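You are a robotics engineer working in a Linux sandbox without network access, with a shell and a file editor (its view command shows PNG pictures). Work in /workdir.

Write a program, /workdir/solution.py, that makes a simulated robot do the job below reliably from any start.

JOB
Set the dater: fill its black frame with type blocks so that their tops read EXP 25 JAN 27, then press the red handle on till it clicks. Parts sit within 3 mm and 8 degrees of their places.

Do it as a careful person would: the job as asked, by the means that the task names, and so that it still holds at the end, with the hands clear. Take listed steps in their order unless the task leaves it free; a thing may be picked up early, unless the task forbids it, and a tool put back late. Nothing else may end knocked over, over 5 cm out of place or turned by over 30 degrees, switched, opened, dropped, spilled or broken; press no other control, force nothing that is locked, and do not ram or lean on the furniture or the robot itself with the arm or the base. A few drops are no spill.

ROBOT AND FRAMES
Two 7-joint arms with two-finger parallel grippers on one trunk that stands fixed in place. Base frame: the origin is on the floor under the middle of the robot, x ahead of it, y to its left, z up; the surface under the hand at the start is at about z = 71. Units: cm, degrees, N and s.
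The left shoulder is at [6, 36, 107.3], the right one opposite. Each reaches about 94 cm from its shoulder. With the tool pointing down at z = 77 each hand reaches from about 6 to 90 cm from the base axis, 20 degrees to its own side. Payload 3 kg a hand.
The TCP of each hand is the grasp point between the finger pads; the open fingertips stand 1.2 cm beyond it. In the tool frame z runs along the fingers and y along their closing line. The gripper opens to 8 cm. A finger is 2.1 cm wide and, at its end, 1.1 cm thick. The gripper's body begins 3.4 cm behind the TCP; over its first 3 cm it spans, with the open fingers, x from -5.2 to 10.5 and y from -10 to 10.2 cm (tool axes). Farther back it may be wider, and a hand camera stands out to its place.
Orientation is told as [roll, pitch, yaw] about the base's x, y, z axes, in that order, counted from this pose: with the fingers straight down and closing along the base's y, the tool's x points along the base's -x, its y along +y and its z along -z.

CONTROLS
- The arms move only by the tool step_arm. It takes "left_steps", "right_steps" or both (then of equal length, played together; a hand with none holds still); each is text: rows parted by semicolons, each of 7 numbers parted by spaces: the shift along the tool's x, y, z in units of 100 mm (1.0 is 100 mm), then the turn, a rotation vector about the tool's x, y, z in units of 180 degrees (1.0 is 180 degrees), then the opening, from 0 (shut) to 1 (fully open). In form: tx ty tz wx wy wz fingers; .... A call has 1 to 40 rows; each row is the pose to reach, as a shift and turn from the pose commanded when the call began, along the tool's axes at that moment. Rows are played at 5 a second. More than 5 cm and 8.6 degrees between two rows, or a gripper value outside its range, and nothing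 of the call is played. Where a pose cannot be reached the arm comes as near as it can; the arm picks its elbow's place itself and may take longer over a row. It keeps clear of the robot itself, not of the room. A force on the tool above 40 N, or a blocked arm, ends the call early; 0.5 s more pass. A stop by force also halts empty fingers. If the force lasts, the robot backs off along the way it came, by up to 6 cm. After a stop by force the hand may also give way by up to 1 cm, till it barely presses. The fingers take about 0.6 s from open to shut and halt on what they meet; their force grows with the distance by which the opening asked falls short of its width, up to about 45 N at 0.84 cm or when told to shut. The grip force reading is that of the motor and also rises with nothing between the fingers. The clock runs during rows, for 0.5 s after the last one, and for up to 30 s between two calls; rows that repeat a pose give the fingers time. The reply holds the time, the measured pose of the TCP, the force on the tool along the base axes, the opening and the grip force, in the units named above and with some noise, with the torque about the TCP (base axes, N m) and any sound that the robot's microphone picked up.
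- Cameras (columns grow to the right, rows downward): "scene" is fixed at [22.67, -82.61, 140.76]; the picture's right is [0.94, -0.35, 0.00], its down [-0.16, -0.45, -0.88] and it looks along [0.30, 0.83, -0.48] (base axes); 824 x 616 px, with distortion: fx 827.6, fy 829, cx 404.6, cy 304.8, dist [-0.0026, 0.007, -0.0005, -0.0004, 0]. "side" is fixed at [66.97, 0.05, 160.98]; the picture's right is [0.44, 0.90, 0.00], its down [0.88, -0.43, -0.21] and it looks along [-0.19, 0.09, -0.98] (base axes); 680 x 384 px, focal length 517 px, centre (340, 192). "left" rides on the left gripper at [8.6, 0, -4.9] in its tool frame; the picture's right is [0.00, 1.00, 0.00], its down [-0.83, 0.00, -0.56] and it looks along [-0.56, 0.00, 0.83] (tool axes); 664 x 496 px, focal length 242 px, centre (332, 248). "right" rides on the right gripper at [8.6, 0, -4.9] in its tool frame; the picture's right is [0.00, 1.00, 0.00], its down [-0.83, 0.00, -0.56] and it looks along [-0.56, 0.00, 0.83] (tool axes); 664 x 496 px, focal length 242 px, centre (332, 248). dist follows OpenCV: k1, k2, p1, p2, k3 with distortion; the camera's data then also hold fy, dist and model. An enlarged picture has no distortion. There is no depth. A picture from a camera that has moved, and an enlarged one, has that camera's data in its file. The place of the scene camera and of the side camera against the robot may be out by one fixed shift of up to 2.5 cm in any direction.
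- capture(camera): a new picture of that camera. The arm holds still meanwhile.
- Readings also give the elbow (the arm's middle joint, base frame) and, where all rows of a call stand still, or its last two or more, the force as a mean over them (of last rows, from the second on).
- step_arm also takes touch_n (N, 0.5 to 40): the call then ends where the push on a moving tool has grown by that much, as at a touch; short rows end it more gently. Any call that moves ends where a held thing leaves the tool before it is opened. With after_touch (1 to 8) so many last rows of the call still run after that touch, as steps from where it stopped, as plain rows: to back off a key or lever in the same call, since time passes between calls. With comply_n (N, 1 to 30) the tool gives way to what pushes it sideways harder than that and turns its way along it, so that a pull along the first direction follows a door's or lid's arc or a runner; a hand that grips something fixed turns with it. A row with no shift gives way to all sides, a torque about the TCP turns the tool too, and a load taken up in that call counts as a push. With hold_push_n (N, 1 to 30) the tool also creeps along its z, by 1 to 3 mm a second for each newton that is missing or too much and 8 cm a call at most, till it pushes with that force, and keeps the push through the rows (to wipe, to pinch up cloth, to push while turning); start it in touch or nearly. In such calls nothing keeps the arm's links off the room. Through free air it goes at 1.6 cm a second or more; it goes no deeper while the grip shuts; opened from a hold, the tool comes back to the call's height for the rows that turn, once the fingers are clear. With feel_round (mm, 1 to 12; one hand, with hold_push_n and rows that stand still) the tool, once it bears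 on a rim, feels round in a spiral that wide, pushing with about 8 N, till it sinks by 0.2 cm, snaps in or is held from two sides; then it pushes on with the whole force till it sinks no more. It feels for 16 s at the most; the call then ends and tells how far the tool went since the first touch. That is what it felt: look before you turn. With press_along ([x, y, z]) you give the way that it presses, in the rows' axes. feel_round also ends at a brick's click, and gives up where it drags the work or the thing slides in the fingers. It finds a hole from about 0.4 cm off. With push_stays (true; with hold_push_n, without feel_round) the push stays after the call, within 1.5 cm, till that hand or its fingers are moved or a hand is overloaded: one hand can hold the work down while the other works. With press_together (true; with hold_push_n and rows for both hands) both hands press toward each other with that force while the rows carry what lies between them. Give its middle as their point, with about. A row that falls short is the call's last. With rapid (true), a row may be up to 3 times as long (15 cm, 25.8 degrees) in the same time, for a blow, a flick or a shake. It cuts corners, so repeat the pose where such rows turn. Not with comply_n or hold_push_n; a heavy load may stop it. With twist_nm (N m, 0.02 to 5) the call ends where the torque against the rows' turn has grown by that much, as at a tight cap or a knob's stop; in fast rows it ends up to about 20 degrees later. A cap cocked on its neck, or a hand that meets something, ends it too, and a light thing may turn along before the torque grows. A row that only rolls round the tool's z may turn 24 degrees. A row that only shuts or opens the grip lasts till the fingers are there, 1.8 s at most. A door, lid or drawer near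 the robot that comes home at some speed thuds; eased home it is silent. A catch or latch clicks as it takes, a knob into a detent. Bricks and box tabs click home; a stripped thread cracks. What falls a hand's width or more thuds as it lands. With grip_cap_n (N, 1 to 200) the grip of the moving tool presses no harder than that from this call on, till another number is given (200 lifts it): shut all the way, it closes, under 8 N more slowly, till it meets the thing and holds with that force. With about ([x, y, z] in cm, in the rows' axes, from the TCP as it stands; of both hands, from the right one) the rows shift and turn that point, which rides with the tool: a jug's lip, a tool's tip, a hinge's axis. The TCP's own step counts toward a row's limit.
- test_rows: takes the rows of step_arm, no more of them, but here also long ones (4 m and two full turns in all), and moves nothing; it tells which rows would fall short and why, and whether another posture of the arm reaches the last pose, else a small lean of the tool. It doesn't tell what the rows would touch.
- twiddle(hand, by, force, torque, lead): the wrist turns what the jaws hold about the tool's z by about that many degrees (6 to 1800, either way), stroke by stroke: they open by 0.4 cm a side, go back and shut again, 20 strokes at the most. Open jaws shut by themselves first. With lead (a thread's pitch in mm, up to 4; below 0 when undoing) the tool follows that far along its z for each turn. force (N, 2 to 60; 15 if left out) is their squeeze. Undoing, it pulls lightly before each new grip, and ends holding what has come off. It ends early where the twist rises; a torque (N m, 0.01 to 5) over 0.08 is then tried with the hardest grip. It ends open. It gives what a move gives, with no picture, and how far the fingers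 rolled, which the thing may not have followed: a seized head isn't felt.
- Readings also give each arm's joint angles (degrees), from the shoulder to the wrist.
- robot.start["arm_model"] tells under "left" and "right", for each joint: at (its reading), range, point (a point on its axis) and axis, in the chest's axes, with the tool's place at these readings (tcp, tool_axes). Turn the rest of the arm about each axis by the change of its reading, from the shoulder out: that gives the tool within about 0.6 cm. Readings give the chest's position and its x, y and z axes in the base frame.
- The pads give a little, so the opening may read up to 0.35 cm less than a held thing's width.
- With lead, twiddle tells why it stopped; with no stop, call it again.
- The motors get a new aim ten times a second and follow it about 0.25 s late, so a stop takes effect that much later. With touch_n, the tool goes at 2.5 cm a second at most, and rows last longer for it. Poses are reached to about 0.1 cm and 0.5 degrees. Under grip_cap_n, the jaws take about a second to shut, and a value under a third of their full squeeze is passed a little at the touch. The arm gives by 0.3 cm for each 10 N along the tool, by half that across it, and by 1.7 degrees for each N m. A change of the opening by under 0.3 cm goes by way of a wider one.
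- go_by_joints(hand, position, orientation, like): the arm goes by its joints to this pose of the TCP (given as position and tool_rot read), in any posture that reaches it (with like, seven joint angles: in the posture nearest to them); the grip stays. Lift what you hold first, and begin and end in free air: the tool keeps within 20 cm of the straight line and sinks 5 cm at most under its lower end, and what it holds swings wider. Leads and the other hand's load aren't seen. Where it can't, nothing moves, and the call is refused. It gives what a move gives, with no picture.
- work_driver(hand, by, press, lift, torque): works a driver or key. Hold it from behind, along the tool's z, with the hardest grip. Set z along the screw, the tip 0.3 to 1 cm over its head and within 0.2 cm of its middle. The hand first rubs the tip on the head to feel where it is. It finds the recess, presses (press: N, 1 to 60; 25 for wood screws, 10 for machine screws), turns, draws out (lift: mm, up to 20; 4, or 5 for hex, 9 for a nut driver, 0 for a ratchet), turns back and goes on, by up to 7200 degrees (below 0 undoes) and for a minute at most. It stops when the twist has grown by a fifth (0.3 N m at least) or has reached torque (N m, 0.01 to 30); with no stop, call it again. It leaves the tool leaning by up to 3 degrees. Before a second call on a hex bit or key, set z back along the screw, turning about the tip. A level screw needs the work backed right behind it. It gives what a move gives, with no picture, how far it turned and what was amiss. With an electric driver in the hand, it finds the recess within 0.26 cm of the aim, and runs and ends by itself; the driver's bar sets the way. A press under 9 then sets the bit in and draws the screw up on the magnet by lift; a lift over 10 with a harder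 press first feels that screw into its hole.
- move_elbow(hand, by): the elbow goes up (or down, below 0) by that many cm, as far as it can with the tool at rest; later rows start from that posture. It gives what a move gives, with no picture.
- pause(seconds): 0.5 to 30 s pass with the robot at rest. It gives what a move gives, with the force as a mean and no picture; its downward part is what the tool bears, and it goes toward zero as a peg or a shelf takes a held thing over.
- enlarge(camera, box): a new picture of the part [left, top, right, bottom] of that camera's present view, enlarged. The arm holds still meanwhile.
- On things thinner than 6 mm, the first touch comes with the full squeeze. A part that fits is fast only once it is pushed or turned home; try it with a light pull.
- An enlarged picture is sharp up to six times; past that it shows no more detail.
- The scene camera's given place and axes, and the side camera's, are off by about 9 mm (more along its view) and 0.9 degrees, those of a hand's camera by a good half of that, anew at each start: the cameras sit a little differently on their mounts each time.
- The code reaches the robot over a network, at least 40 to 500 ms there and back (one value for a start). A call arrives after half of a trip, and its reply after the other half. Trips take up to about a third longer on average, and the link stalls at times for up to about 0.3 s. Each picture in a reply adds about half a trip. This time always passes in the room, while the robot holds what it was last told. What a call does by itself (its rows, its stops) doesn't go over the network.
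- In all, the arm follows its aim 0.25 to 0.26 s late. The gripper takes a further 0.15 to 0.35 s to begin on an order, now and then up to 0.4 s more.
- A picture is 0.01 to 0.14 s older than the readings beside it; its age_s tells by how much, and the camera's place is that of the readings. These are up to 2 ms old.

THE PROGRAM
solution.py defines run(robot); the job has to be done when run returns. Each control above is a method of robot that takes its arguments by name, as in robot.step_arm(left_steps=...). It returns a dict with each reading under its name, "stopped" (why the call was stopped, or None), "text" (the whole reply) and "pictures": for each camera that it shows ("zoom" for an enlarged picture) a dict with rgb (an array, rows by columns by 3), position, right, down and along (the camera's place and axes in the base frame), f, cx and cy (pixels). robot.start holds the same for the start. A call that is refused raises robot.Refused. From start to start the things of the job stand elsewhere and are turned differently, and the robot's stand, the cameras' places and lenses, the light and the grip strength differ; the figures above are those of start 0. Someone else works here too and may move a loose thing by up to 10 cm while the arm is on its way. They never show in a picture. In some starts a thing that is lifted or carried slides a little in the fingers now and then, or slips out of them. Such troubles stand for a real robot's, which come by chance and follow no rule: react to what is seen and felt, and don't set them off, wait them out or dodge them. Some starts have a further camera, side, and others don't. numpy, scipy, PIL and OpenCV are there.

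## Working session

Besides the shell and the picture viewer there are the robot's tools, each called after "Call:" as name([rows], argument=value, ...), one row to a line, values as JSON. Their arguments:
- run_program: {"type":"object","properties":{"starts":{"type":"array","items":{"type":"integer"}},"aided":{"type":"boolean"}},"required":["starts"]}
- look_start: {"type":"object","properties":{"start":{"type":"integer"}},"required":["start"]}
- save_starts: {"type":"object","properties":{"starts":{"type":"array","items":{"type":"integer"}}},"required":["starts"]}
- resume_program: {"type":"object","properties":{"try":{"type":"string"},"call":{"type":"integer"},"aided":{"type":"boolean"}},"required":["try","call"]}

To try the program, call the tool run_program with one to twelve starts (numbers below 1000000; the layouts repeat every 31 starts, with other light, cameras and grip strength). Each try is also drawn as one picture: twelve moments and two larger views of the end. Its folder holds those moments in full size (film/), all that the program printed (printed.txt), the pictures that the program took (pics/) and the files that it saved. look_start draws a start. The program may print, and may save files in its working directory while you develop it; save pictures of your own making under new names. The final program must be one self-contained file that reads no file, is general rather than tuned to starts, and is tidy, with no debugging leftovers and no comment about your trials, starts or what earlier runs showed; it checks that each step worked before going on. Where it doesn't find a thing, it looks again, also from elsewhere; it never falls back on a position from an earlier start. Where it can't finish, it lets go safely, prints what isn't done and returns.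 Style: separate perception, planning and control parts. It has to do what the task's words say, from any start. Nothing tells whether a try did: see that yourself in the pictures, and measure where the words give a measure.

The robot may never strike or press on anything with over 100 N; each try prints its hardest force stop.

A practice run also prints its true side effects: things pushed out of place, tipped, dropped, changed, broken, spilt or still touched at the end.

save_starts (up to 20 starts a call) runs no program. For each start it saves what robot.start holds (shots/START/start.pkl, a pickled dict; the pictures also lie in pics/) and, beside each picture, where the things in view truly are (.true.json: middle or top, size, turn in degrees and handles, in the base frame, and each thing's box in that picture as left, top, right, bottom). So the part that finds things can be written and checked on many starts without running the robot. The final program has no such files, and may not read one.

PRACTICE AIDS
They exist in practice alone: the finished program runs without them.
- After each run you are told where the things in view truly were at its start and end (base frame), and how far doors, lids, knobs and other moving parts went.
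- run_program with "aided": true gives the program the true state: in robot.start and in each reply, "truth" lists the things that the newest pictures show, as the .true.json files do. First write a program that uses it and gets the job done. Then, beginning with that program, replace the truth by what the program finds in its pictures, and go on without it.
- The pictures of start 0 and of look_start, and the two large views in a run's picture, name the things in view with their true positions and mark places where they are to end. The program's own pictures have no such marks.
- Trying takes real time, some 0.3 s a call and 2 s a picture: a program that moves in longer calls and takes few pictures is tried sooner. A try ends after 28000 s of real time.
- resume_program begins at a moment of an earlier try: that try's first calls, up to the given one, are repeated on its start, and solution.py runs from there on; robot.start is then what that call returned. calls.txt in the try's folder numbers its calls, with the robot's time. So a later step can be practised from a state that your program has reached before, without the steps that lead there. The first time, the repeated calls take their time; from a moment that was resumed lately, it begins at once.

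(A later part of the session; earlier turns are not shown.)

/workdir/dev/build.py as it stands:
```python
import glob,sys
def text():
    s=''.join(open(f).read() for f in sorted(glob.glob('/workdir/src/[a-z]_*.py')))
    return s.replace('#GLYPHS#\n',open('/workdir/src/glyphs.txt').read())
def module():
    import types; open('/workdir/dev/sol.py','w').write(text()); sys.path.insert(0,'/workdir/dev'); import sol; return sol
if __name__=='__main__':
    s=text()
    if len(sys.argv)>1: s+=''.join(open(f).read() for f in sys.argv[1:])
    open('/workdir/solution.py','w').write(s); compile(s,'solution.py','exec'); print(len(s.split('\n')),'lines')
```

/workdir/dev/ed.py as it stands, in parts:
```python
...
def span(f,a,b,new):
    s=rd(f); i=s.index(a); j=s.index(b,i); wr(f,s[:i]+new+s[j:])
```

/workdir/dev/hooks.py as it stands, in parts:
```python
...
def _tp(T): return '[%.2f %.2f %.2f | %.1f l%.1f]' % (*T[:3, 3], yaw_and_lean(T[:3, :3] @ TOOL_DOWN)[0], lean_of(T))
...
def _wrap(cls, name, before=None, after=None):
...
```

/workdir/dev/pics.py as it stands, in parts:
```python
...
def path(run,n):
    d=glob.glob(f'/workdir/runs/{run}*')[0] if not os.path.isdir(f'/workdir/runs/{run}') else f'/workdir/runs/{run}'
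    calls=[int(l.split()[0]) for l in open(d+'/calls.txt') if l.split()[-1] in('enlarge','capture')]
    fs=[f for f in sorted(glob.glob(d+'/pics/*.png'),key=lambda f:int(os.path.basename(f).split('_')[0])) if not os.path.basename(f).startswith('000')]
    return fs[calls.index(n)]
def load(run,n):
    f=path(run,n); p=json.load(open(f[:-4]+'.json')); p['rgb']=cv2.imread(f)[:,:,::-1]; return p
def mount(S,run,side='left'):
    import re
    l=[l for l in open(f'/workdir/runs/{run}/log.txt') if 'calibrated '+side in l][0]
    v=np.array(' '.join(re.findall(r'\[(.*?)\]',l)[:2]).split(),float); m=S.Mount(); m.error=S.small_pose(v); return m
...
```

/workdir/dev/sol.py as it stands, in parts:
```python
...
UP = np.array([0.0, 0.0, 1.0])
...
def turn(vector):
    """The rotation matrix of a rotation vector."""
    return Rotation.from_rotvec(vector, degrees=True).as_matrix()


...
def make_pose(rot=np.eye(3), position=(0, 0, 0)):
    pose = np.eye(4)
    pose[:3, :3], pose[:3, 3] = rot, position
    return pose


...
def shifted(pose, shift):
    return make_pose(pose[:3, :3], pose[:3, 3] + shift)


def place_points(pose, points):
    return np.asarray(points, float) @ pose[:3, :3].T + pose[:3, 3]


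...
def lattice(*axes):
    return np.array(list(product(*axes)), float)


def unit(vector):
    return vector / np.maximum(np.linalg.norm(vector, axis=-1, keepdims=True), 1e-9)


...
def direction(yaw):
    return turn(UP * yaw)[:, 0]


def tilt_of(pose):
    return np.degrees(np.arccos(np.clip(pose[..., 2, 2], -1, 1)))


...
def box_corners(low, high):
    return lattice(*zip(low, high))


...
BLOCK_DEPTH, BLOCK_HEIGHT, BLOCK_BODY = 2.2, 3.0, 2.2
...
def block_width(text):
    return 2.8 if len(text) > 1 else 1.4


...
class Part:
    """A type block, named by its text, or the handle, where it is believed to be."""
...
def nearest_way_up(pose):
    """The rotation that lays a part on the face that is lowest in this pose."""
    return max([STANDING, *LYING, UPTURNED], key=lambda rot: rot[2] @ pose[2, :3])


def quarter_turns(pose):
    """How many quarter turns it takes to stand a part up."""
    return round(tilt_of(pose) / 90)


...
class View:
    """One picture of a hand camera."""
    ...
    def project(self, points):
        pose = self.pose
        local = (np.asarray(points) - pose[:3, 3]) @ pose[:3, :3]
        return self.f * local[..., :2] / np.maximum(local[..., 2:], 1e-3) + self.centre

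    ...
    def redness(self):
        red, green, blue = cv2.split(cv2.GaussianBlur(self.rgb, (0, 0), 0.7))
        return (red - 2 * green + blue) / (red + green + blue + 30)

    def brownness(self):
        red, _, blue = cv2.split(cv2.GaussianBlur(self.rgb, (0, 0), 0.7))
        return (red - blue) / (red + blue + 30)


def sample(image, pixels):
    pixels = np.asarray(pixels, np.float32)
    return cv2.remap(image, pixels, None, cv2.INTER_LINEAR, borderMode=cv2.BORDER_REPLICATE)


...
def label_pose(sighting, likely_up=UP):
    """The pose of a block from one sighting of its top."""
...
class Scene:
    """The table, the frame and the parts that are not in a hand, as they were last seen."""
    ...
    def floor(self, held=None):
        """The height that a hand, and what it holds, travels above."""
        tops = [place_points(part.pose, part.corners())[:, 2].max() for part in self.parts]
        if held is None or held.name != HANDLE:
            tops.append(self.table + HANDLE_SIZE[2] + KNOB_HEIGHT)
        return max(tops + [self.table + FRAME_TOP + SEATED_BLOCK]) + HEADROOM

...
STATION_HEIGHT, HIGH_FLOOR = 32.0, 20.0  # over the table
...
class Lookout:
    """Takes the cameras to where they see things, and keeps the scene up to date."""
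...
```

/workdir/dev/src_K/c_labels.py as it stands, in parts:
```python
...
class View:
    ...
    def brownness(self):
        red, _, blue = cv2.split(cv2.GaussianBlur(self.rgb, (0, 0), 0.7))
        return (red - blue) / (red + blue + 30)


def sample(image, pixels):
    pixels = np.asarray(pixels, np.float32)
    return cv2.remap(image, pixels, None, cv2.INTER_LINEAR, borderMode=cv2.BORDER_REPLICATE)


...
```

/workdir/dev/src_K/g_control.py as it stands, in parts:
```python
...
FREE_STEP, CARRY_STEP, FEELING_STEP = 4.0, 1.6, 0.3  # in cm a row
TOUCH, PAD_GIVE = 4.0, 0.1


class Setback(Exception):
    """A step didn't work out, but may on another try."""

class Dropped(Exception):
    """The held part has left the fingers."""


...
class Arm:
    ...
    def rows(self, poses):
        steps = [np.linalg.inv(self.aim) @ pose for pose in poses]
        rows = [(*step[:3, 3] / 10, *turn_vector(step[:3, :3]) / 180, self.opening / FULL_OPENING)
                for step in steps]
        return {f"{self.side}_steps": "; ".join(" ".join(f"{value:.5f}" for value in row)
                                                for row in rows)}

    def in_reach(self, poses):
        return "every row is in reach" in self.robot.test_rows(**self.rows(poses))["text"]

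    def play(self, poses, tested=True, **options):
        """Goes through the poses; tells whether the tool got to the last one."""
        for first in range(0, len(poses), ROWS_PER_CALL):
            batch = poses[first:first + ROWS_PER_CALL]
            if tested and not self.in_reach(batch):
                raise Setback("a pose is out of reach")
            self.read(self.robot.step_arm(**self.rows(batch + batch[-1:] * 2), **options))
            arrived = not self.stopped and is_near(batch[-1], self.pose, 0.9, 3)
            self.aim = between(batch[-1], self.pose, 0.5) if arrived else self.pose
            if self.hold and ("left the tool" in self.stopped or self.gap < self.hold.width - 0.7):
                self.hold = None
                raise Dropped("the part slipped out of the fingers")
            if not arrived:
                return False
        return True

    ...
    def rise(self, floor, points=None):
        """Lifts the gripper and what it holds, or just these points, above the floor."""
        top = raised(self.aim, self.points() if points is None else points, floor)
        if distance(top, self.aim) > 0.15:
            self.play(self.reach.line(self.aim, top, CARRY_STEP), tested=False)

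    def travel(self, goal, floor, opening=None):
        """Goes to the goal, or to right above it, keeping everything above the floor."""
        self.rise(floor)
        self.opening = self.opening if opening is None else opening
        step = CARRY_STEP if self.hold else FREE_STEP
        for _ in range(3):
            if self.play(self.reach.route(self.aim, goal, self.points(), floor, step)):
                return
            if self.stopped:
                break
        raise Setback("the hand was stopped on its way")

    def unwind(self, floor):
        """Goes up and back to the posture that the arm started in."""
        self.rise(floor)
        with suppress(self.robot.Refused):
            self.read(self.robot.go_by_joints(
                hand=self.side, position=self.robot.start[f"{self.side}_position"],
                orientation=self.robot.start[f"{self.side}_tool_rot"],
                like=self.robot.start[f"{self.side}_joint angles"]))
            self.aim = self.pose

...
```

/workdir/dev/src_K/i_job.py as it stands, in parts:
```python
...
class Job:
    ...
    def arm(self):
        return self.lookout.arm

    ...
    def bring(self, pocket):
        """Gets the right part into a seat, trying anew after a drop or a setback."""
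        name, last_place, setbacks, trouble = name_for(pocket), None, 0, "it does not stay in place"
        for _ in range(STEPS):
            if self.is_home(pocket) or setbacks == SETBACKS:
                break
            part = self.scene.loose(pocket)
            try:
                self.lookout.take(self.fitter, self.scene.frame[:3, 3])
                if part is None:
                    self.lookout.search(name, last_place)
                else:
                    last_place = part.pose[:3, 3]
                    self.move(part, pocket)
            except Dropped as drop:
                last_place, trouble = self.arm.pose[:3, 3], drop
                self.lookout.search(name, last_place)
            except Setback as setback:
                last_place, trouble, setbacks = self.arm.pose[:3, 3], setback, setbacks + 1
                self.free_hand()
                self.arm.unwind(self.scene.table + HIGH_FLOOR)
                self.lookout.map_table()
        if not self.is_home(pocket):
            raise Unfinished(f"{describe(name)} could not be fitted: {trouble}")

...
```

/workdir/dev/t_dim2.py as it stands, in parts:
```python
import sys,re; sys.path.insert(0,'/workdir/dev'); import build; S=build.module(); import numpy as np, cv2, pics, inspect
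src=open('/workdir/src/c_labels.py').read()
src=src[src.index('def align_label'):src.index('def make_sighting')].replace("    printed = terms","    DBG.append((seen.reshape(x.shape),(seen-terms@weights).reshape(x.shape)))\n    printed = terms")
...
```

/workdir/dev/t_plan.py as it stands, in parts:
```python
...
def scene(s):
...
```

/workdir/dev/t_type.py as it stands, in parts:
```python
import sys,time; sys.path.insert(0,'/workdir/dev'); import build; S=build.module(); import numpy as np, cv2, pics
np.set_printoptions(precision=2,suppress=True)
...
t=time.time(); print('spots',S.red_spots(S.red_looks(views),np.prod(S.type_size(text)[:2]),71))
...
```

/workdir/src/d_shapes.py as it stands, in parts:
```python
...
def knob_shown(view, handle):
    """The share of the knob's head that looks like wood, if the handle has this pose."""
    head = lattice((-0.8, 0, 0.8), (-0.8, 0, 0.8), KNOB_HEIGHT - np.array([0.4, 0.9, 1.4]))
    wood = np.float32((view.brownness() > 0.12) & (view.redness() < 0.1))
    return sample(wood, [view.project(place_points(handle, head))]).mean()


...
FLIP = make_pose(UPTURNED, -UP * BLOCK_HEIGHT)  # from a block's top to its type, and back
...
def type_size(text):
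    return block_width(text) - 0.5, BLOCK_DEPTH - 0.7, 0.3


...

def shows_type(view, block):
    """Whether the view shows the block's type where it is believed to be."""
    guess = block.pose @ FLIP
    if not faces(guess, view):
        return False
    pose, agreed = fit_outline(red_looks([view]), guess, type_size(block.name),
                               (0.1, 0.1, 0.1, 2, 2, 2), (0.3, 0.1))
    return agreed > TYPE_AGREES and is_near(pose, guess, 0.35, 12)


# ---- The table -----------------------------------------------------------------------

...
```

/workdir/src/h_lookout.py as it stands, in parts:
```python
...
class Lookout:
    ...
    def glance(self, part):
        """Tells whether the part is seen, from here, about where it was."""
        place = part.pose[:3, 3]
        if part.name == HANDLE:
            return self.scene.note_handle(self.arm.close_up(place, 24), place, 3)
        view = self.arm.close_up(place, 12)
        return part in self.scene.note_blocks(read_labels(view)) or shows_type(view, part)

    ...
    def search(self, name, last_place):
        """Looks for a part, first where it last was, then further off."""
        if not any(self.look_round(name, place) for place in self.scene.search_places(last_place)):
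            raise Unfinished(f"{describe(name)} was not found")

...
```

```bash
cd /workdir && export OMP_NUM_THREADS=1 OPENBLAS_NUM_THREADS=1; python3 - <<'E'
import sys; sys.path.insert(0,'/workdir/dev'); from ed import *
span('d_shapes.py','def shows_type(','# ---- The table','''def upper_side(pose, size, inset):
    """The corners of a box's uppermost side, drawn in by that much."""
    up, half = nearest_way_up(pose)[2], np.array(size) / 2
    corners = box_corners(inset - half, half - inset) * (1 - np.abs(up))
    return place_points(pose, corners + (up - UP) * half)


def shows_fallen(view, block):
    """Whether the view shows a fallen block's type and body where they are believed to be."""
    shifts = lattice((-0.12, 0, 0.12), (-0.12, 0, 0.12), [0])[:, None]
    type_side = upper_side(block.pose @ FLIP, type_size(block.name), 0.15)
    body_side = upper_side(block.pose, (block_width(block.name), BLOCK_DEPTH, BLOCK_BODY), 0.2)
    red = sample(view.redness(), view.project(type_side + shifts)) > 0.12
    brown = sample(view.brownness(), view.project(body_side + shifts)) > 0.12
    return quarter_turns(block.pose) > 0 and np.any(red.all(axis=1) & brown.all(axis=1))


''')
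rep('h_lookout.py','shows_type(view, part)','shows_fallen(view, part)')
E
sed -i 's/shows_type/shows_fallen/' dev/t_type.py
cat > /tmp/ts.py <<'E'
import sys,re,glob; sys.path.insert(0,'/workdir/dev'); import build; S=build.module(); import numpy as np, pics
np.set_printoptions(precision=2,suppress=True,linewidth=200)
rng=np.random.default_rng(0); tot=np.zeros(7)
for run in ['035_start%d'%s for s in (127,128,129,130,134,135)]:
    m=pics.mount(S,run); true=[]; found=set(); n=0; out=''
    for l in open(f'runs/{run}/log.txt'):
        if 'TRUE' in l: true=eval(l.split('TRUE')[1])
        if 'found#' in l: found=set(re.findall(r"'\[(.*?) \|",l))
        if 'TEST' in l: break
        g=re.search(r'glance#(\d+) (\S+) (\S+) \[(.*?) \| (\S+) t(\S+)\] res \d+ err\[(.*?)\]',l)
        if g and g[4] in found and float(g[6])>60 and n<14:
            top=np.array(g[4].split(),float); err=np.array(g[7].split(),float)
            if np.abs(err).max()>.4: continue
            c=min((np.array(t[0]) for t in true),key=lambda c:np.linalg.norm(c-top))+err
            z=S.unit(top-c); tilt=float(g[6]); lean=S.unit(np.cross(S.UP,z))*tilt
            pose=S.make_pose(S.turn(lean)@S.turn(S.UP*float(g[5])),top)
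            if tilt>170: pose=S.make_pose(S.turn(S.UP*131.3)@S.UPTURNED,top); continue
            p=pics.load(run,int(g[1]))
            v=S.View(p,m); n+=1
            r=[g[3]=='seen',S.shows_fallen(v,S.Part(g[2],pose))]
            for d in (.3,.5,.8): r.append(S.shows_fallen(v,S.Part(g[2],S.shifted(pose,d*S.direction(rng.uniform(0,360))))))
            P=pose@S.FLIP; P[:3,:3]=S.turn(S.UP*20*rng.choice([-1,1]))@P[:3,:3]; r.append(S.shows_fallen(v,S.Part(g[2],P@S.FLIP)))
            out+=' %s:%s'%(g[1],''.join(str(int(x)) for x in r)); tot+=[1]+r
    print(run,out)
print(tot)
E
python3 /tmp/ts.py;  python3 dev/t_type.py 032_start102 7 149 152 155 158 161 164 167 172 | sed -n 3p; python3 dev/t_type.py 035_start128 2 $(awk '$1>55 && $1<=100 && $NF=="enlarge"{print $1}' runs/035_start128/calls.txt) | sed -n 3,4p
```

```text
035_start127  166:011000 169:010000 174:111100 482:000000 485:000000 490:100000 591:000000 594:000000 599:100000 647:010001 650:010000 655:010101 845:011000 848:010001
035_start128  259:000000 262:000000 265:111000 361:011000 364:011000 369:110000 382:010000 386:010000 389:010000 394:111100 659:011000 662:010001 665:110000 678:000000
035_start129  111:000000 114:000000 117:000000 205:000000 208:000000 213:100000 226:000000 230:000000 233:000000 238:100000 548:000000 551:000000 556:100000 569:000000
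035_start130 
035_start134  123:010000 126:010000 129:111000 144:010000 148:011000 151:010000 154:111000 289:010000 292:010000 297:111000 314:000000 318:000000 323:000000 326:100000
035_start135  108:010000 111:011000 116:010001 337:010000 340:010000 345:010001 399:010000 402:010000 407:010000 461:010000 464:011000 469:011000 523:010000 526:011000
[70. 14. 43. 16.  3.  0.  6.]
[68.21 -6.08 71.69] tilt 90.0 yaw -40.1 [1, 1, 1, 0, 1, 1, 1, 1]
[59.13  5.16 72.52] tilt 180.0 yaw 139.0 [1, 1, 1, 1, 1, 1, 1, 1, 1, 1, 1]
[59.13  5.16 72.52] tilt 180.0 yaw 139.0 [1, 1, 1, 1, 1, 1, 1, 1, 1, 1, 1]
```

```bash
cd /workdir && export OMP_NUM_THREADS=1 OPENBLAS_NUM_THREADS=1; cat > /tmp/ts2.py <<'E'
import sys,re,glob,pickle; sys.path.insert(0,'/workdir/dev'); import t_scene as T; S=T.S; import numpy as np, pics, cv2
np.set_printoptions(precision=2,suppress=True,linewidth=200); ims=[]
for run,sn,calls in (('035_start129',1,(205,208,213,226)),('035_start127',1,(166,482,485,490)),('035_start134',2,(289,314,318,326))):
    m=pics.mount(S,run); sc,b,k=T.load(f'runs/{run}/scene{sn}.pkl')
    for c in calls:
        v=S.View(pics.load(run,c),m)
        ts=S.upper_side(b.pose@S.FLIP,S.type_size(b.name),.15); bs=S.upper_side(b.pose,(1.4,2.2,2.2),.2)
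        print(run,c,S.shows_fallen(v,b),S.sample(v.redness(),[v.project(ts)]),S.sample(v.brownness(),[v.project(bs)]))
        im=np.uint8(v.rgb[...,::-1]).copy()
        for p in np.vstack([v.project(ts),v.project(bs)]): cv2.circle(im,tuple(int(x) for x in p),3,(0,255,0),-1)
        ims.append(cv2.resize(im,(400,300),interpolation=cv2.INTER_AREA))
cv2.imwrite('dev/t1.png',np.vstack([np.hstack(ims[i:i+4]) for i in (0,4,8)]))
E
python3 /tmp/ts2.py
```

```text
035_start129 205 False [[0.22 0.22 0.21 0.21 0.22 0.22 0.21 0.21]] [[0.13 0.07 0.12 0.13 0.13 0.07 0.12 0.13]]
035_start129 208 False [[0.16 0.16 0.15 0.15 0.16 0.16 0.15 0.15]] [[0.1  0.06 0.12 0.1  0.1  0.06 0.12 0.1 ]]
035_start129 213 False [[0.22 0.22 0.22 0.22 0.22 0.22 0.22 0.22]] [[0.09 0.05 0.11 0.1  0.09 0.05 0.11 0.1 ]]
035_start129 226 False [[0.23 0.23 0.23 0.23 0.23 0.23 0.23 0.23]] [[0.11 0.08 0.13 0.11 0.11 0.08 0.13 0.11]]
035_start127 166 True [[0.21 0.21 0.17 0.17 0.21 0.21 0.17 0.17]] [[0.25 0.21 0.26 0.19 0.25 0.21 0.26 0.19]]
035_start127 482 True [[0.27 0.27 0.27 0.27 0.27 0.27 0.27 0.27]] [[0.25 0.21 0.26 0.18 0.25 0.21 0.26 0.18]]
035_start127 485 True [[0.27 0.27 0.27 0.27 0.27 0.27 0.27 0.27]] [[0.24 0.21 0.24 0.18 0.24 0.21 0.24 0.18]]
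035_start127 490 True [[0.27 0.27 0.27 0.27 0.27 0.27 0.27 0.27]] [[0.25 0.21 0.26 0.19 0.25 0.21 0.26 0.19]]
035_start134 289 True [[0.25 0.25 0.27 0.27 0.25 0.25 0.27 0.27]] [[0.28 0.23 0.29 0.27 0.28 0.23 0.29 0.27]]
035_start134 314 False [[-0.02 -0.02  0.    0.   -0.02 -0.02  0.    0.  ]] [[0.03 0.03 0.25 0.03 0.03 0.03 0.25 0.03]]
035_start134 318 False [[-0.02 -0.02  0.    0.   -0.02 -0.02  0.    0.  ]] [[0.02 0.03 0.28 0.05 0.02 0.03 0.28 0.05]]
035_start134 326 False [[0.   0.   0.24 0.24 0.   0.   0.24 0.24]] [[0.27 0.21 0.04 0.04 0.27 0.21 0.04 0.04]]
```

View /workdir/dev/t1.png

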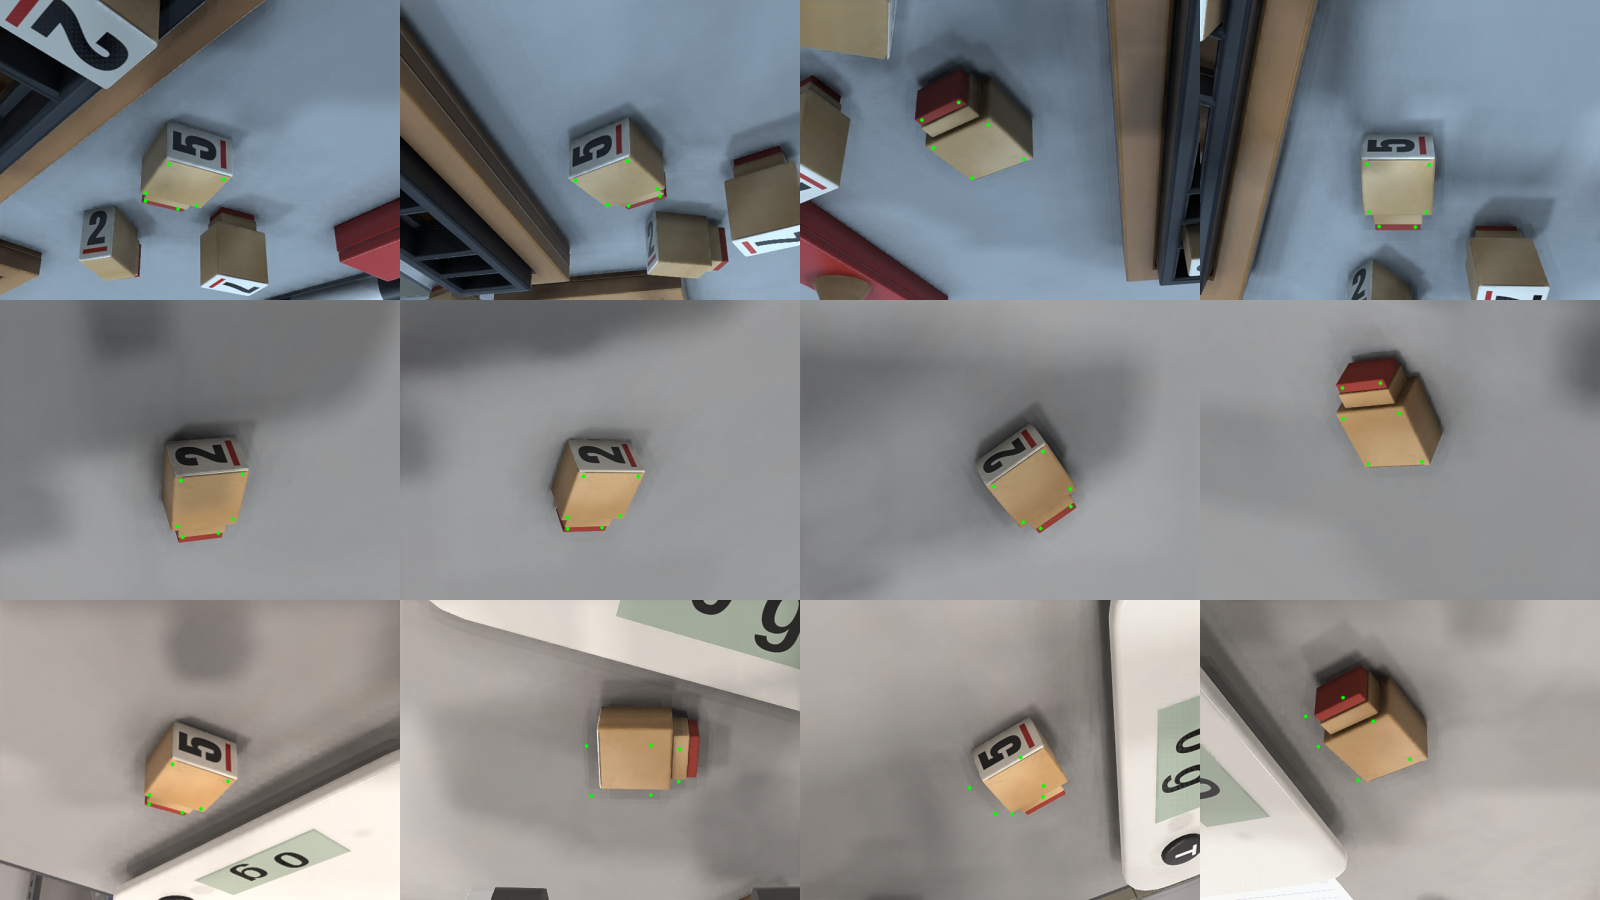

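```bash
cd /workdir && sed -n '/found#286/,+12p' runs/035_start134/log.txt | cut -c1-170; sed -n 28,40p runs/035_start134/log.txt | grep calib; grep calibrated runs/035_start134/log.txt | cut -c1-120
```

```text
 407.5    found#286 ['[73.49 -14.97 71.72 | -118.2 t90.0]']
 412.9   glance#289 5 MISSED [73.49 -14.97 71.72 | -118.2 t90.0] res 0 err[-0.12  0.    0.02] yaw-55.0 tilt 90
 416.8   glance#292 5 MISSED [73.49 -14.97 71.72 | -118.2 t90.0] res 0 err[-0.12  0.    0.02] yaw-55.0 tilt 90
 425.1   glance#297 5 seen [73.49 -14.97 71.72 | -118.2 t90.0] res 0 err[-0.12  0.    0.02] yaw-55.0 tilt 90
 437.8   plan STOPOVER cost 43.0 HELPER open 4.2 tool [72.78 -16.30 72.38 | 151.8 l0.0] grasp [ 0.66  0.   -1.5 ] goal [74.50 -5.50 71.67 | -100.0 t90.0]
 452.8   glance#314 5 MISSED [73.49 -14.97 71.72 | -118.2 t90.0] res 0 err[-0.12  0.    0.02] yaw-55.0 tilt 90
 457.8   glance#318 5 MISSED [73.49 -14.97 71.72 | -118.2 t90.0] res 0 err[-0.12  0.    0.02] yaw-55.0 tilt 90
 468.4   glance#323 5 MISSED [73.49 -14.97 71.72 | -118.2 t90.0] res 0 err[-0.12  0.    0.02] yaw-55.0 tilt 90
 474.0   glance#326 5 seen [73.49 -14.97 71.72 | -118.2 t90.0] res 0 err[-0.12  0.    0.02] yaw-55.0 tilt 90
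 488.0   grip 5 gap 2.93 at [72.79 -16.28 72.31 | 152.0 l0.3]
 492.5   hold#337 MISSED [74.42 -5.50 78.26 | -100.0 t90.2]  err[-0.04  0.02  0.06] yaw44.7 tilt 90
 501.4    #343 {'touch_n': 4.0} [74.28, -7.04, 72.31] [-0.3, 0.7, 0.1] 2.92 ['stopped in row 5 (right hand): the force on the tool changed by as much as was asked; the co
 505.2   glance#346 5 MISSED [74.54 -5.56 71.67 | -99.9 t90.0] res 0 err[-0.02  0.06 -0.03] yaw25.4 tilt 90
  33.1 calibrated left doubt 0.022 mount [ 0.34  0.12 -0.15] [-0.57  0.3   0.48] z [74.38 74.38 74.37 73.98 74.02 74.   
  86.1 calibrated right doubt 0.038 mount [ 0.08  0.49 -0.47] [ 0.41 -0.36  0.15] z [74.33 74.34 74.33]
```

```bash
cd /workdir && export OMP_NUM_THREADS=1 OPENBLAS_NUM_THREADS=1; python3 - <<'E'
import sys; sys.path.insert(0,'/workdir/dev'); from ed import *
rep('c_labels.py','''        return (red - blue) / (red + blue + 30)
''','''        return (red - blue) / (red + blue + 30)

    def coloured(self):
        """Where the picture is browner or redder than the grey things in it."""
        brownness = self.brownness()
        return np.float32(brownness > np.clip(np.percentile(brownness, 25), -0.2, 0.05) + 0.1)
''')
rep('d_shapes.py','''    wood = np.float32((view.brownness() > 0.12) & (view.redness() < 0.1))
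''','''    wood = view.coloured() * (view.redness() < 0.1)
''')
rep('d_shapes.py','''    brown = sample(view.brownness(), view.project(body_side + shifts)) > 0.12
''','''    brown = sample(view.coloured(), view.project(body_side + shifts)) > 0.5
''')
rep('g_control.py','''class Dropped(Exception):''','''class Cramped(Setback):
    """A pose is out of reach in the arm's present posture, but not in another one."""


class Dropped(Exception):''')
rep('g_control.py','''    def in_reach(self, poses):
        return "every row is in reach" in self.robot.test_rows(**self.rows(poses))["text"]
''','''    def check_reach(self, poses):
        verdict = self.robot.test_rows(**self.rows(poses))["text"]
        if "every row is in reach" not in verdict:
            raise (Cramped if "another posture" in verdict else Setback)("a pose is out of reach")
''')
rep('g_control.py','''            if tested and not self.in_reach(batch):
                raise Setback("a pose is out of reach")
''','''            if tested:
                self.check_reach(batch)
''')
rep('g_control.py','''        self.opening = self.opening if opening is None else opening
        step = CARRY_STEP''','''        self.opening = self.opening if opening is None else opening
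        try:
            self.follow_route(goal, floor)
        except Cramped:
            self.unwind(floor)
            self.follow_route(goal, floor)

    def follow_route(self, goal, floor):
        step = CARRY_STEP''')
rep('g_control.py','''        """Goes up and back to the posture that the arm started in."""
        self.rise(floor)
''','''        """Goes well above the floor and back to the posture that the arm started in."""
        self.rise(floor + SWINGING_ROOM)
''')
rep('g_control.py','''TOUCH, PAD_GIVE = 4.0, 0.1
''','''TOUCH, PAD_GIVE = 4.0, 0.1
SWINGING_ROOM = 12.0  # under a hand that goes by its joints
''')
rep('i_job.py','self.arm.unwind(self.scene.table + HIGH_FLOOR)','self.arm.unwind(self.scene.floor())')
E
python3 /tmp/ts.py | cut -c1-200; grep -n "unwind" src/*
```

```text
035_start127  166:011000 169:010000 174:111100 482:000000 485:000000 490:100000 591:000000 594:000000 599:100000 647:010001 650:011001 655:011101 845:011000 848:010001
035_start128  259:000000 262:000000 265:111000 361:011000 364:011000 369:110000 382:010000 386:010000 389:010000 394:111100 659:011000 662:010001 665:110000 678:000000
035_start129  111:010000 114:010000 117:010000 205:010000 208:011000 213:110000 226:010000 230:010000 233:011000 238:111100 548:010000 551:011000 556:111000 569:011000
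035_start130 
035_start134  123:010000 126:010000 129:111000 144:010000 148:011000 151:010000 154:111000 289:010000 292:010000 297:111000 314:000000 318:000000 323:000000 326:100000
035_start135  108:010000 111:011000 116:010001 337:010000 340:010000 345:010001 399:010000 402:010000 407:010000 461:010000 464:011000 469:011000 523:010000 526:011000
[70. 14. 57. 24.  4.  0.  7.]
src/g_control.py:119:            self.unwind(floor)
src/g_control.py:131:    def unwind(self, floor):
src/i_job.py:74:                self.arm.unwind(self.scene.floor())
```

```bash
cd /workdir && cat >> dev/x_drop.py <<'E'
_lr = Lookout.look_round
def _capped(s, *a):
    if _ST['t'] > 900: raise RuntimeError('time cap')
    return _lr(s, *a)
Lookout.look_round = _capped
E
sed -e 's/^DROPS, LEANS, HANDLE_P = .*/DROPS, LEANS, HANDLE_P = 1, (35, 45, 55), 0.0/' dev/x_drop.py > dev/x_hide.py && cat >> dev/x_hide.py <<'E'
_nb = Scene.note_blocks
def _hide(s, sightings): return _nb(s, [e for e in sightings if tilt_of(label_pose(e)) < 70 or s.frame is None])
Scene.note_blocks = _hide
E
cat >> dev/hooks.py <<'E'
_wrap(Arm, 'unwind', before=lambda s, f: '!! unwind from %s %s' % (_tp(s.pose), _ST['q']), after=lambda s, r, f: '   unwound to %s' % _tp(s.pose))
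E
python3 dev/build.py dev/hooks.py dev/x_hide.py
```

```text
2330 lines
```

Call:
run_program(starts=[127,129,130,134,135,136], aided=true)

```text
start 127: the program ran to its end; ended at 598 s after 446 calls; force stops 0; side effects: none; picture: runs/036_start127/film.png
truly, at the start (base frame, cm): exp type block middle [56.2, -11.9, 72.5], turned -29.0 degrees; two type block middle [45.8, -4.2, 72.5], turned -61.0 degrees; five type block middle [77.1, -0.8, 72.5], turned 16.0 degrees; jan type block middle [63.6, -11.6, 72.5], turned -157.0 degrees; two type block middle [67.0, -8.1, 72.5], turned -2.0 degrees; seven type block middle [64.1, -3.7, 72.5], turned 113.0 degrees; dater handle middle [74.2, 7.3, 73.8], turned 65.0 degrees; kitchen scale tare button middle [65.0, -24.7, 72.9], slid to -0.0 (shut 0.0, open 0.2); kitchen scale middle [75.0, -26.9, 71.9], turned -135.0 degrees; three type block middle [51.1, -11.9, 72.9], turned -135.0 degrees; dater frame middle [69.6, 14.5, 72.8], turned -135.0 degrees; jun type block middle [58.9, -4.0, 72.9], turned -135.0 degrees; one type block middle [53.0, -1.4, 72.9], turned -135.0 degrees; order card middle [83.8, -15.2, 71.0], turned -47.0 degrees
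truly, at the end (base frame, cm): exp type block middle [73.4, 18.2, 73.1], turned -135.0 degrees; two type block middle [45.8, -4.2, 72.5], turned -61.0 degrees; five type block middle [70.3, 15.1, 73.1], turned -135.0 degrees; jan type block middle [68.5, 13.3, 73.1], turned -135.0 degrees; two type block middle [70.3, 9.3, 71.7], turned 106.0 degrees; seven type block middle [65.5, 10.3, 73.1], turned -135.0 degrees; dater handle middle [74.2, 7.3, 73.8], turned 65.0 degrees; dater frame middle [69.7, 14.5, 72.8], turned -135.0 degrees; jun type block middle [58.9, -4.0, 72.9], turned -135.0 degrees; one type block middle [53.0, -1.4, 72.9], turned -135.0 degrees; marker cap middle [85.6, 0.7, 72.0], turned 135.0 degrees; black marker pen middle [82.0, -2.6, 71.9], turned 135.0 degrees; three type block middle [51.1, -11.9, 72.9], turned -135.0 degrees; order card middle [83.8, -15.2, 71.0], turned -47.0 degrees; kitchen scale tare button middle [65.0, -24.7, 72.9], slid to -0.0 (shut 0.0, open 0.2)
truly, parts that move: kitchen scale tare button slides from 0 (shut) to 2 (open) mm: -0 at the start, -0 to -0 on the way, -0 at the end; top cabinet drawer slides from 0 (shut) to 455 (open) mm: 0 at the start, 0 to 0 on the way, 0 at the end; right front corner flap tab turns from 0 (shut) to 60 (open) degrees: 0 at the start, 0 to 0 on the way, 0 at the end; right front corner flap turns from 0 (shut) to 90 (open) degrees: 0 at the start, 0 to 0 on the way, 0 at the end; right front corner flap turns from 0 (shut) to 90 (open) degrees: 0 at the start, 0 to 0 on the way, 0 at the end
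Stopped: there is no way to get hold of the 2 block. Not done: setting the 2 block, setting the 2 block, pressing the handle on.

start 129: the program ran to its end; ended at 971 s after 656 calls; force stops 0; side effects: none; picture: runs/036_start129/film.png
truly, at the start (base frame, cm): exp type block middle [59.1, -5.1, 72.5], turned 58.0 degrees; two type block middle [56.7, 0.8, 72.5], turned -44.0 degrees; five type block middle [46.4, 6.1, 72.9], turned -135.0 degrees; jan type block middle [54.0, 20.0, 72.5], turned 160.0 degrees; two type block middle [66.5, 9.7, 72.5], turned -137.0 degrees; seven type block middle [70.8, 15.6, 72.5], turned -117.0 degrees; dater handle middle [81.4, 18.7, 73.8], turned 52.0 degrees; kitchen scale tare button middle [61.5, -14.1, 72.9], slid to -0.0 (shut 0.0, open 0.2); three type block middle [47.5, -1.3, 72.9], turned -135.0 degrees; dater frame middle [66.1, 25.1, 72.8], turned -135.0 degrees; jun type block middle [55.4, 6.6, 72.9], turned -135.0 degrees; kitchen scale middle [71.4, -16.2, 71.9], turned -135.0 degrees; one type block middle [49.5, 9.2, 72.9], turned -135.0 degrees; order card middle [80.3, -4.6, 71.0], turned -47.0 degrees; black marker pen middle [78.5, 8.0, 71.9], turned 135.0 degrees
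truly, at the end (base frame, cm): exp type block middle [63.8, 0.3, 72.5], turned 57.0 degrees; two type block middle [67.9, 27.0, 73.1], turned -135.0 degrees; five type block middle [66.7, 25.8, 73.1], turned -134.0 degrees; jan type block middle [54.0, 20.0, 72.5], turned 160.0 degrees; two type block middle [63.2, 22.2, 73.1], turned -135.0 degrees; seven type block middle [61.9, 20.9, 73.1], turned -135.0 degrees; dater handle middle [81.4, 18.7, 73.8], turned 52.0 degrees; kitchen scale tare button middle [61.5, -14.1, 72.9], slid to -0.0 (shut 0.0, open 0.2); jun type block middle [55.4, 6.6, 72.9], turned -135.0 degrees; three type block middle [47.5, -1.3, 72.9], turned -135.0 degrees; kitchen scale middle [71.4, -16.2, 71.9], turned -135.0 degrees; one type block middle [49.5, 9.2, 72.9], turned -135.0 degrees; order card middle [80.3, -4.6, 71.0], turned -47.0 degrees; black marker pen middle [78.5, 8.0, 71.9], turned 135.0 degrees; marker cap middle [82.1, 11.3, 72.0], turned 134.0 degrees; card offcut middle [87.7, -14.1, 71.0], turned -115.0 degrees
truly, parts that move: kitchen scale tare button slides from 0 (shut) to 2 (open) mm: -0 at the start, -0 to -0 on the way, -0 at the end; top cabinet drawer slides from 0 (shut) to 455 (open) mm: 0 at the start, 0 to 0 on the way, 0 at the end; right side wall turns from 0 (shut) to 90 (open) degrees: 0 at the start, 0 to 0 on the way, 0 at the end; right front corner flap tab turns from 0 (shut) to 60 (open) degrees: 0 at the start, 0 to 0 on the way, 0 at the end; right front corner flap turns from 0 (shut) to 90 (open) degrees: 0 at the start, 0 to 0 on the way, 0 at the end; right front corner flap turns from 0 (shut) to 90 (open) degrees: 0 at the start, 0 to 0 on the way, 0 at the end; right front corner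 flap turns from 0 (shut) to 90 (open) degrees: 0 at the start, 0 to 0 on the way, 0 at the end; front wall turns from 0 (shut) to 90 (open) degrees: 0 at the start, 0 to 0 on the way, 0 at the end
Stopped: time cap. Not done: setting the EXP block, setting the JAN block, pressing the handle on.

start 130: the program ran to its end; ended at 903 s after 656 calls; force stops 0; side effects: date two2 on the floor; picture: runs/036_start130/film.png
truly, at the start (base frame, cm): exp type block middle [59.5, -4.8, 72.5], turned 61.0 degrees; two type block middle [71.6, 11.3, 72.5], turned 32.0 degrees; five type block middle [64.9, 5.3, 72.5], turned -78.0 degrees; jan type block middle [51.0, -10.8, 72.5], turned 139.0 degrees; two type block middle [52.6, 18.1, 72.5], turned -9.0 degrees; seven type block middle [59.2, 9.8, 72.5], turned -65.0 degrees; dater handle middle [74.9, 22.8, 73.8], turned -138.0 degrees; dater frame middle [62.6, 21.6, 72.8], turned -135.0 degrees; kitchen scale tare button middle [57.9, -17.6, 72.9], slid to -0.0 (shut 0.0, open 0.2); kitchen scale middle [67.9, -19.8, 71.9], turned -135.0 degrees; jun type block middle [51.8, 3.1, 72.9], turned -135.0 degrees; three type block middle [44.0, -4.8, 72.9], turned -135.0 degrees; order card middle [76.7, -8.1, 71.0], turned -47.0 degrees; black marker pen middle [74.9, 4.5, 71.9], turned 135.0 degrees; one type block middle [46.0, 5.7, 72.9], turned -135.0 degrees; card offcut middle [84.1, -17.7, 71.0], turned -115.0 degrees
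truly, at the end (base frame, cm): exp type block middle [66.3, 25.3, 73.1], turned -134.0 degrees; two type block middle [59.8, 18.6, 73.1], turned -135.0 degrees; five type block middle [63.3, 22.2, 73.1], turned -135.0 degrees; jan type block middle [61.5, 20.5, 73.1], turned -135.0 degrees; two type block middle [14.5, 34.3, 0.7], turned 148.0 degrees; seven type block middle [58.5, 17.4, 73.1], turned -135.0 degrees; dater handle middle [74.9, 22.8, 73.8], turned -138.0 degrees; dater frame middle [62.6, 21.6, 72.8], turned -135.0 degrees; marker cap middle [78.6, 7.8, 72.0], turned 134.0 degrees; black marker pen middle [74.9, 4.5, 71.9], turned 135.0 degrees; jun type block middle [51.8, 3.1, 72.9], turned -135.0 degrees; one type block middle [46.0, 5.7, 72.9], turned -135.0 degrees
truly, parts that move: kitchen scale tare button slides from 0 (shut) to 2 (open) mm: -0 at the start, -0 to -0 on the way, -0 at the end; top cabinet drawer slides from 0 (shut) to 455 (open) mm: 0 at the start, 0 to 0 on the way, 0 at the end; right front corner flap turns from 0 (shut) to 90 (open) degrees: 0 at the start, 0 to 0 on the way, 0 at the end; front wall turns from 0 (shut) to 90 (open) degrees: 0 at the start, 0 to 0 on the way, 0 at the end; right side wall turns from 0 (shut) to 90 (open) degrees: 0 at the start, 0 to 0 on the way, 0 at the end; right front corner flap turns from 0 (shut) to 90 (open) degrees: 0 at the start, 0 to 0 on the way, 0 at the end; right front corner flap turns from 0 (shut) to 90 (open) degrees: 0 at the start, 0 to 0 on the way, 0 at the end; right front corner flap tab turns from 0 (shut) to 60 (open) degrees: 0 at the start, 0 to 0 on the way, 0 at the end
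Stopped: time cap. Not done: setting the 2 block, pressing the handle on.

start 134: the program ran to its end; ended at 1999 s after 1068 calls; force stops 0; side effects: none; picture: runs/036_start134/film.png
truly, at the start (base frame, cm): exp type block middle [76.9, 2.1, 72.5], turned -53.0 degrees; two type block middle [78.0, -9.1, 72.5], turned -119.0 degrees; five type block middle [79.2, -4.4, 72.5], turned -92.0 degrees; jan type block middle [72.1, 16.9, 72.5], turned -121.0 degrees; two type block middle [71.7, -15.9, 72.5], turned 170.0 degrees; seven type block middle [68.4, 9.2, 72.5], turned 31.0 degrees; dater handle middle [88.4, 9.5, 73.8], turned -100.0 degrees; three type block middle [58.1, -11.9, 72.9], turned -135.0 degrees; one type block middle [60.1, -1.4, 72.9], turned -135.0 degrees; dater frame middle [76.7, 14.5, 72.8], turned -135.0 degrees; kitchen scale tare button middle [72.1, -24.7, 72.9], slid to -0.0 (shut 0.0, open 0.2); jun type block middle [66.0, -4.0, 72.9], turned -135.0 degrees
truly, at the end (base frame, cm): exp type block middle [80.4, 18.2, 73.1], turned -135.0 degrees; two type block middle [66.5, -10.0, 71.7], turned -31.0 degrees; five type block middle [77.4, 15.2, 73.1], turned -135.0 degrees; jan type block middle [75.6, 13.3, 73.1], turned -135.0 degrees; two type block middle [74.1, -16.3, 71.7], turned 170.0 degrees; seven type block middle [72.6, 10.3, 73.1], turned -135.0 degrees; dater handle middle [88.4, 9.5, 73.8], turned -100.0 degrees; dater frame middle [76.7, 14.5, 72.8], turned -135.0 degrees; jun type block middle [66.0, -4.0, 72.9], turned -135.0 degrees; one type block middle [60.1, -1.4, 72.9], turned -135.0 degrees; black marker pen middle [89.1, -2.6, 71.9], turned 135.0 degrees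; marker cap middle [92.7, 0.7, 72.0], turned 134.0 degrees; three type block middle [58.1, -11.9, 72.9], turned -135.0 degrees; order card middle [90.9, -15.2, 71.0], turned -47.0 degrees; kitchen scale tare button middle [72.1, -24.7, 72.9], slid to -0.0 (shut 0.0, open 0.2); kitchen scale middle [82.0, -26.9, 71.9], turned -135.0 degrees
truly, parts that move: kitchen scale tare button slides from 0 (shut) to 2 (open) mm: -0 at the start, -0 to -0 on the way, -0 at the end; top cabinet drawer slides from 0 (shut) to 455 (open) mm: 0 at the start, 0 to 0 on the way, 0 at the end; right front corner flap tab turns from 0 (shut) to 60 (open) degrees: 0 at the start, 0 to 0 on the way, 0 at the end
Stopped: the 2 block could not be fitted: the fingers met something on their way down. Not done: setting the 2 block, setting the 2 block, pressing the handle on.

start 135: the program ran to its end; ended at 1197 s after 853 calls; force stops 0; side effects: none; picture: runs/036_start135/film.png
truly, at the start (base frame, cm): exp type block middle [72.7, -11.5, 72.5], turned 112.0 degrees; two type block middle [70.4, -4.9, 72.5], turned 111.0 degrees; five type block middle [75.9, -15.5, 72.5], turned -164.0 degrees; jan type block middle [62.4, -22.5, 72.5], turned -100.0 degrees; two type block middle [61.9, 0.2, 72.5], turned 8.0 degrees; seven type block middle [66.7, -27.3, 72.5], turned 128.0 degrees; dater handle middle [81.9, -3.8, 73.8], turned 63.0 degrees; three type block middle [54.6, -22.5, 72.9], turned -135.0 degrees; jun type block middle [62.4, -14.6, 72.9], turned -135.0 degrees; kitchen scale tare button middle [68.5, -35.3, 72.9], slid to -0.0 (shut 0.0, open 0.2); one type block middle [56.6, -12.0, 72.9], turned -135.0 degrees; kitchen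 scale middle [78.5, -37.5, 71.9], turned -135.0 degrees; black marker pen middle [85.6, -13.2, 71.9], turned 135.0 degrees; order card middle [87.3, -25.8, 71.0], turned -47.0 degrees; dater frame middle [73.2, 3.9, 72.8], turned -135.0 degrees; marker cap middle [89.2, -9.9, 72.0], turned 134.0 degrees
truly, at the end (base frame, cm): exp type block middle [76.8, 7.6, 73.1], turned -135.0 degrees; two type block middle [70.3, 1.1, 73.1], turned -135.0 degrees; five type block middle [73.8, 4.6, 73.1], turned -135.0 degrees; jan type block middle [72.1, 2.9, 73.1], turned -134.0 degrees; two type block middle [75.1, 5.9, 73.1], turned -135.0 degrees; seven type block middle [69.0, -0.2, 73.1], turned -135.0 degrees; dater handle middle [73.2, 3.9, 76.3], turned 45.0 degrees; dater frame middle [73.2, 3.9, 72.8], turned -135.0 degrees; jun type block middle [62.4, -14.6, 72.9], turned -135.0 degrees; marker cap middle [89.2, -9.9, 72.0], turned 134.0 degrees; black marker pen middle [85.6, -13.2, 71.9], turned 135.0 degrees; one type block middle [56.6, -12.0, 72.9], turned -135.0 degrees; three type block middle [54.6, -22.5, 72.9], turned -135.0 degrees; order card middle [87.3, -25.8, 71.0], turned -47.0 degrees; kitchen scale tare button middle [68.5, -35.3, 72.9], slid to -0.0 (shut 0.0, open 0.2)
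truly, parts that move: kitchen scale tare button slides from 0 (shut) to 2 (open) mm: -0 at the start, -0 to -0 on the way, -0 at the end; top cabinet drawer slides from 0 (shut) to 455 (open) mm: 0 at the start, 0 to 0 on the way, 0 at the end; right front corner flap turns from 0 (shut) to 90 (open) degrees: 0 at the start, 0 to 0 on the way, 0 at the end; right front corner flap turns from 0 (shut) to 90 (open) degrees: 0 at the start, 0 to 0 on the way, 0 at the end; right front corner flap turns from 0 (shut) to 90 (open) degrees: 0 at the start, 0 to 0 on the way, 0 at the end; front wall turns from 0 (shut) to 90 (open) degrees: 0 at the start, 0 to 0 on the way, 0 at the end; left front corner flap turns from 0 (shut) to 90 (open) degrees: 3.6 at the start, 3.6 to 3.6 on the way, 3.6 at the end; right front corner flap tab turns from 0 (shut) to 60 (open) degrees: 0 at the start, 0 to 0 on the way, 0 at the end
The dater reads EXP 25 JAN 27 and its handle is on.

start 136: the program ran to its end; ended at 995 s after 587 calls; force stops 0; side effects: none; picture: runs/036_start136/film.png
truly, at the start (base frame, cm): exp type block middle [58.3, -11.7, 72.9], turned -135.0 degrees; two type block middle [84.4, -0.7, 72.5], turned -105.0 degrees; five type block middle [59.7, 4.9, 72.5], turned 139.0 degrees; jan type block middle [79.6, 4.6, 72.5], turned 120.0 degrees; two type block middle [62.5, -24.2, 72.5], turned -19.0 degrees; seven type block middle [67.0, 2.4, 72.5], turned 139.0 degrees; dater handle middle [69.0, -15.1, 73.8], turned -162.0 degrees; dater frame middle [73.2, 11.0, 72.8], turned -135.0 degrees; kitchen scale tare button middle [68.5, -28.2, 72.9], slid to -0.0 (shut 0.0, open 0.2); three type block middle [54.6,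 -15.4, 72.9], turned -135.0 degrees; one type block middle [56.6, -4.9, 72.9], turned -135.0 degrees; jun type block middle [62.4, -7.6, 72.9], turned -135.0 degrees; kitchen scale middle [78.5, -30.4, 71.9], turned -135.0 degrees; marker cap middle [89.2, -2.8, 72.0], turned 134.0 degrees; black marker pen middle [85.6, -6.1, 71.9], turned 135.0 degrees
truly, at the end (base frame, cm): exp type block middle [76.8, 14.7, 73.1], turned -135.0 degrees; two type block middle [70.3, 8.1, 73.1], turned -134.0 degrees; five type block middle [73.7, 11.6, 73.1], turned -135.0 degrees; jan type block middle [72.0, 9.8, 73.1], turned -135.0 degrees; two type block middle [75.0, 12.9, 73.1], turned -135.0 degrees; seven type block middle [68.9, 6.8, 73.1], turned -135.0 degrees; dater handle middle [73.1, 11.0, 76.3], turned -135.0 degrees; dater frame middle [73.1, 11.0, 72.8], turned -135.0 degrees; jun type block middle [62.4, -7.6, 72.9], turned -135.0 degrees; marker cap middle [88.9, -2.4, 72.0], turned 137.0 degrees; black marker pen middle [85.5, -5.9, 71.9], turned 137.0 degrees; one type block middle [56.6, -4.9, 72.9], turned -135.0 degrees; three type block middle [54.6, -15.4, 72.9], turned -135.0 degrees; order card middle [87.3, -18.7, 71.0], turned -47.0 degrees; kitchen scale tare button middle [68.5, -28.2, 72.9], slid to -0.0 (shut 0.0, open 0.2)
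truly, parts that move: kitchen scale tare button slides from 0 (shut) to 2 (open) mm: -0 at the start, -0 to -0 on the way, -0 at the end; top cabinet drawer slides from 0 (shut) to 455 (open) mm: 0 at the start, 0 to 0 on the way, 0 at the end; right front corner flap tab turns from 0 (shut) to 60 (open) degrees: 0 at the start, 0 to 0 on the way, 0 at the end
The dater reads EXP 25 JAN 27 and its handle is on.
```

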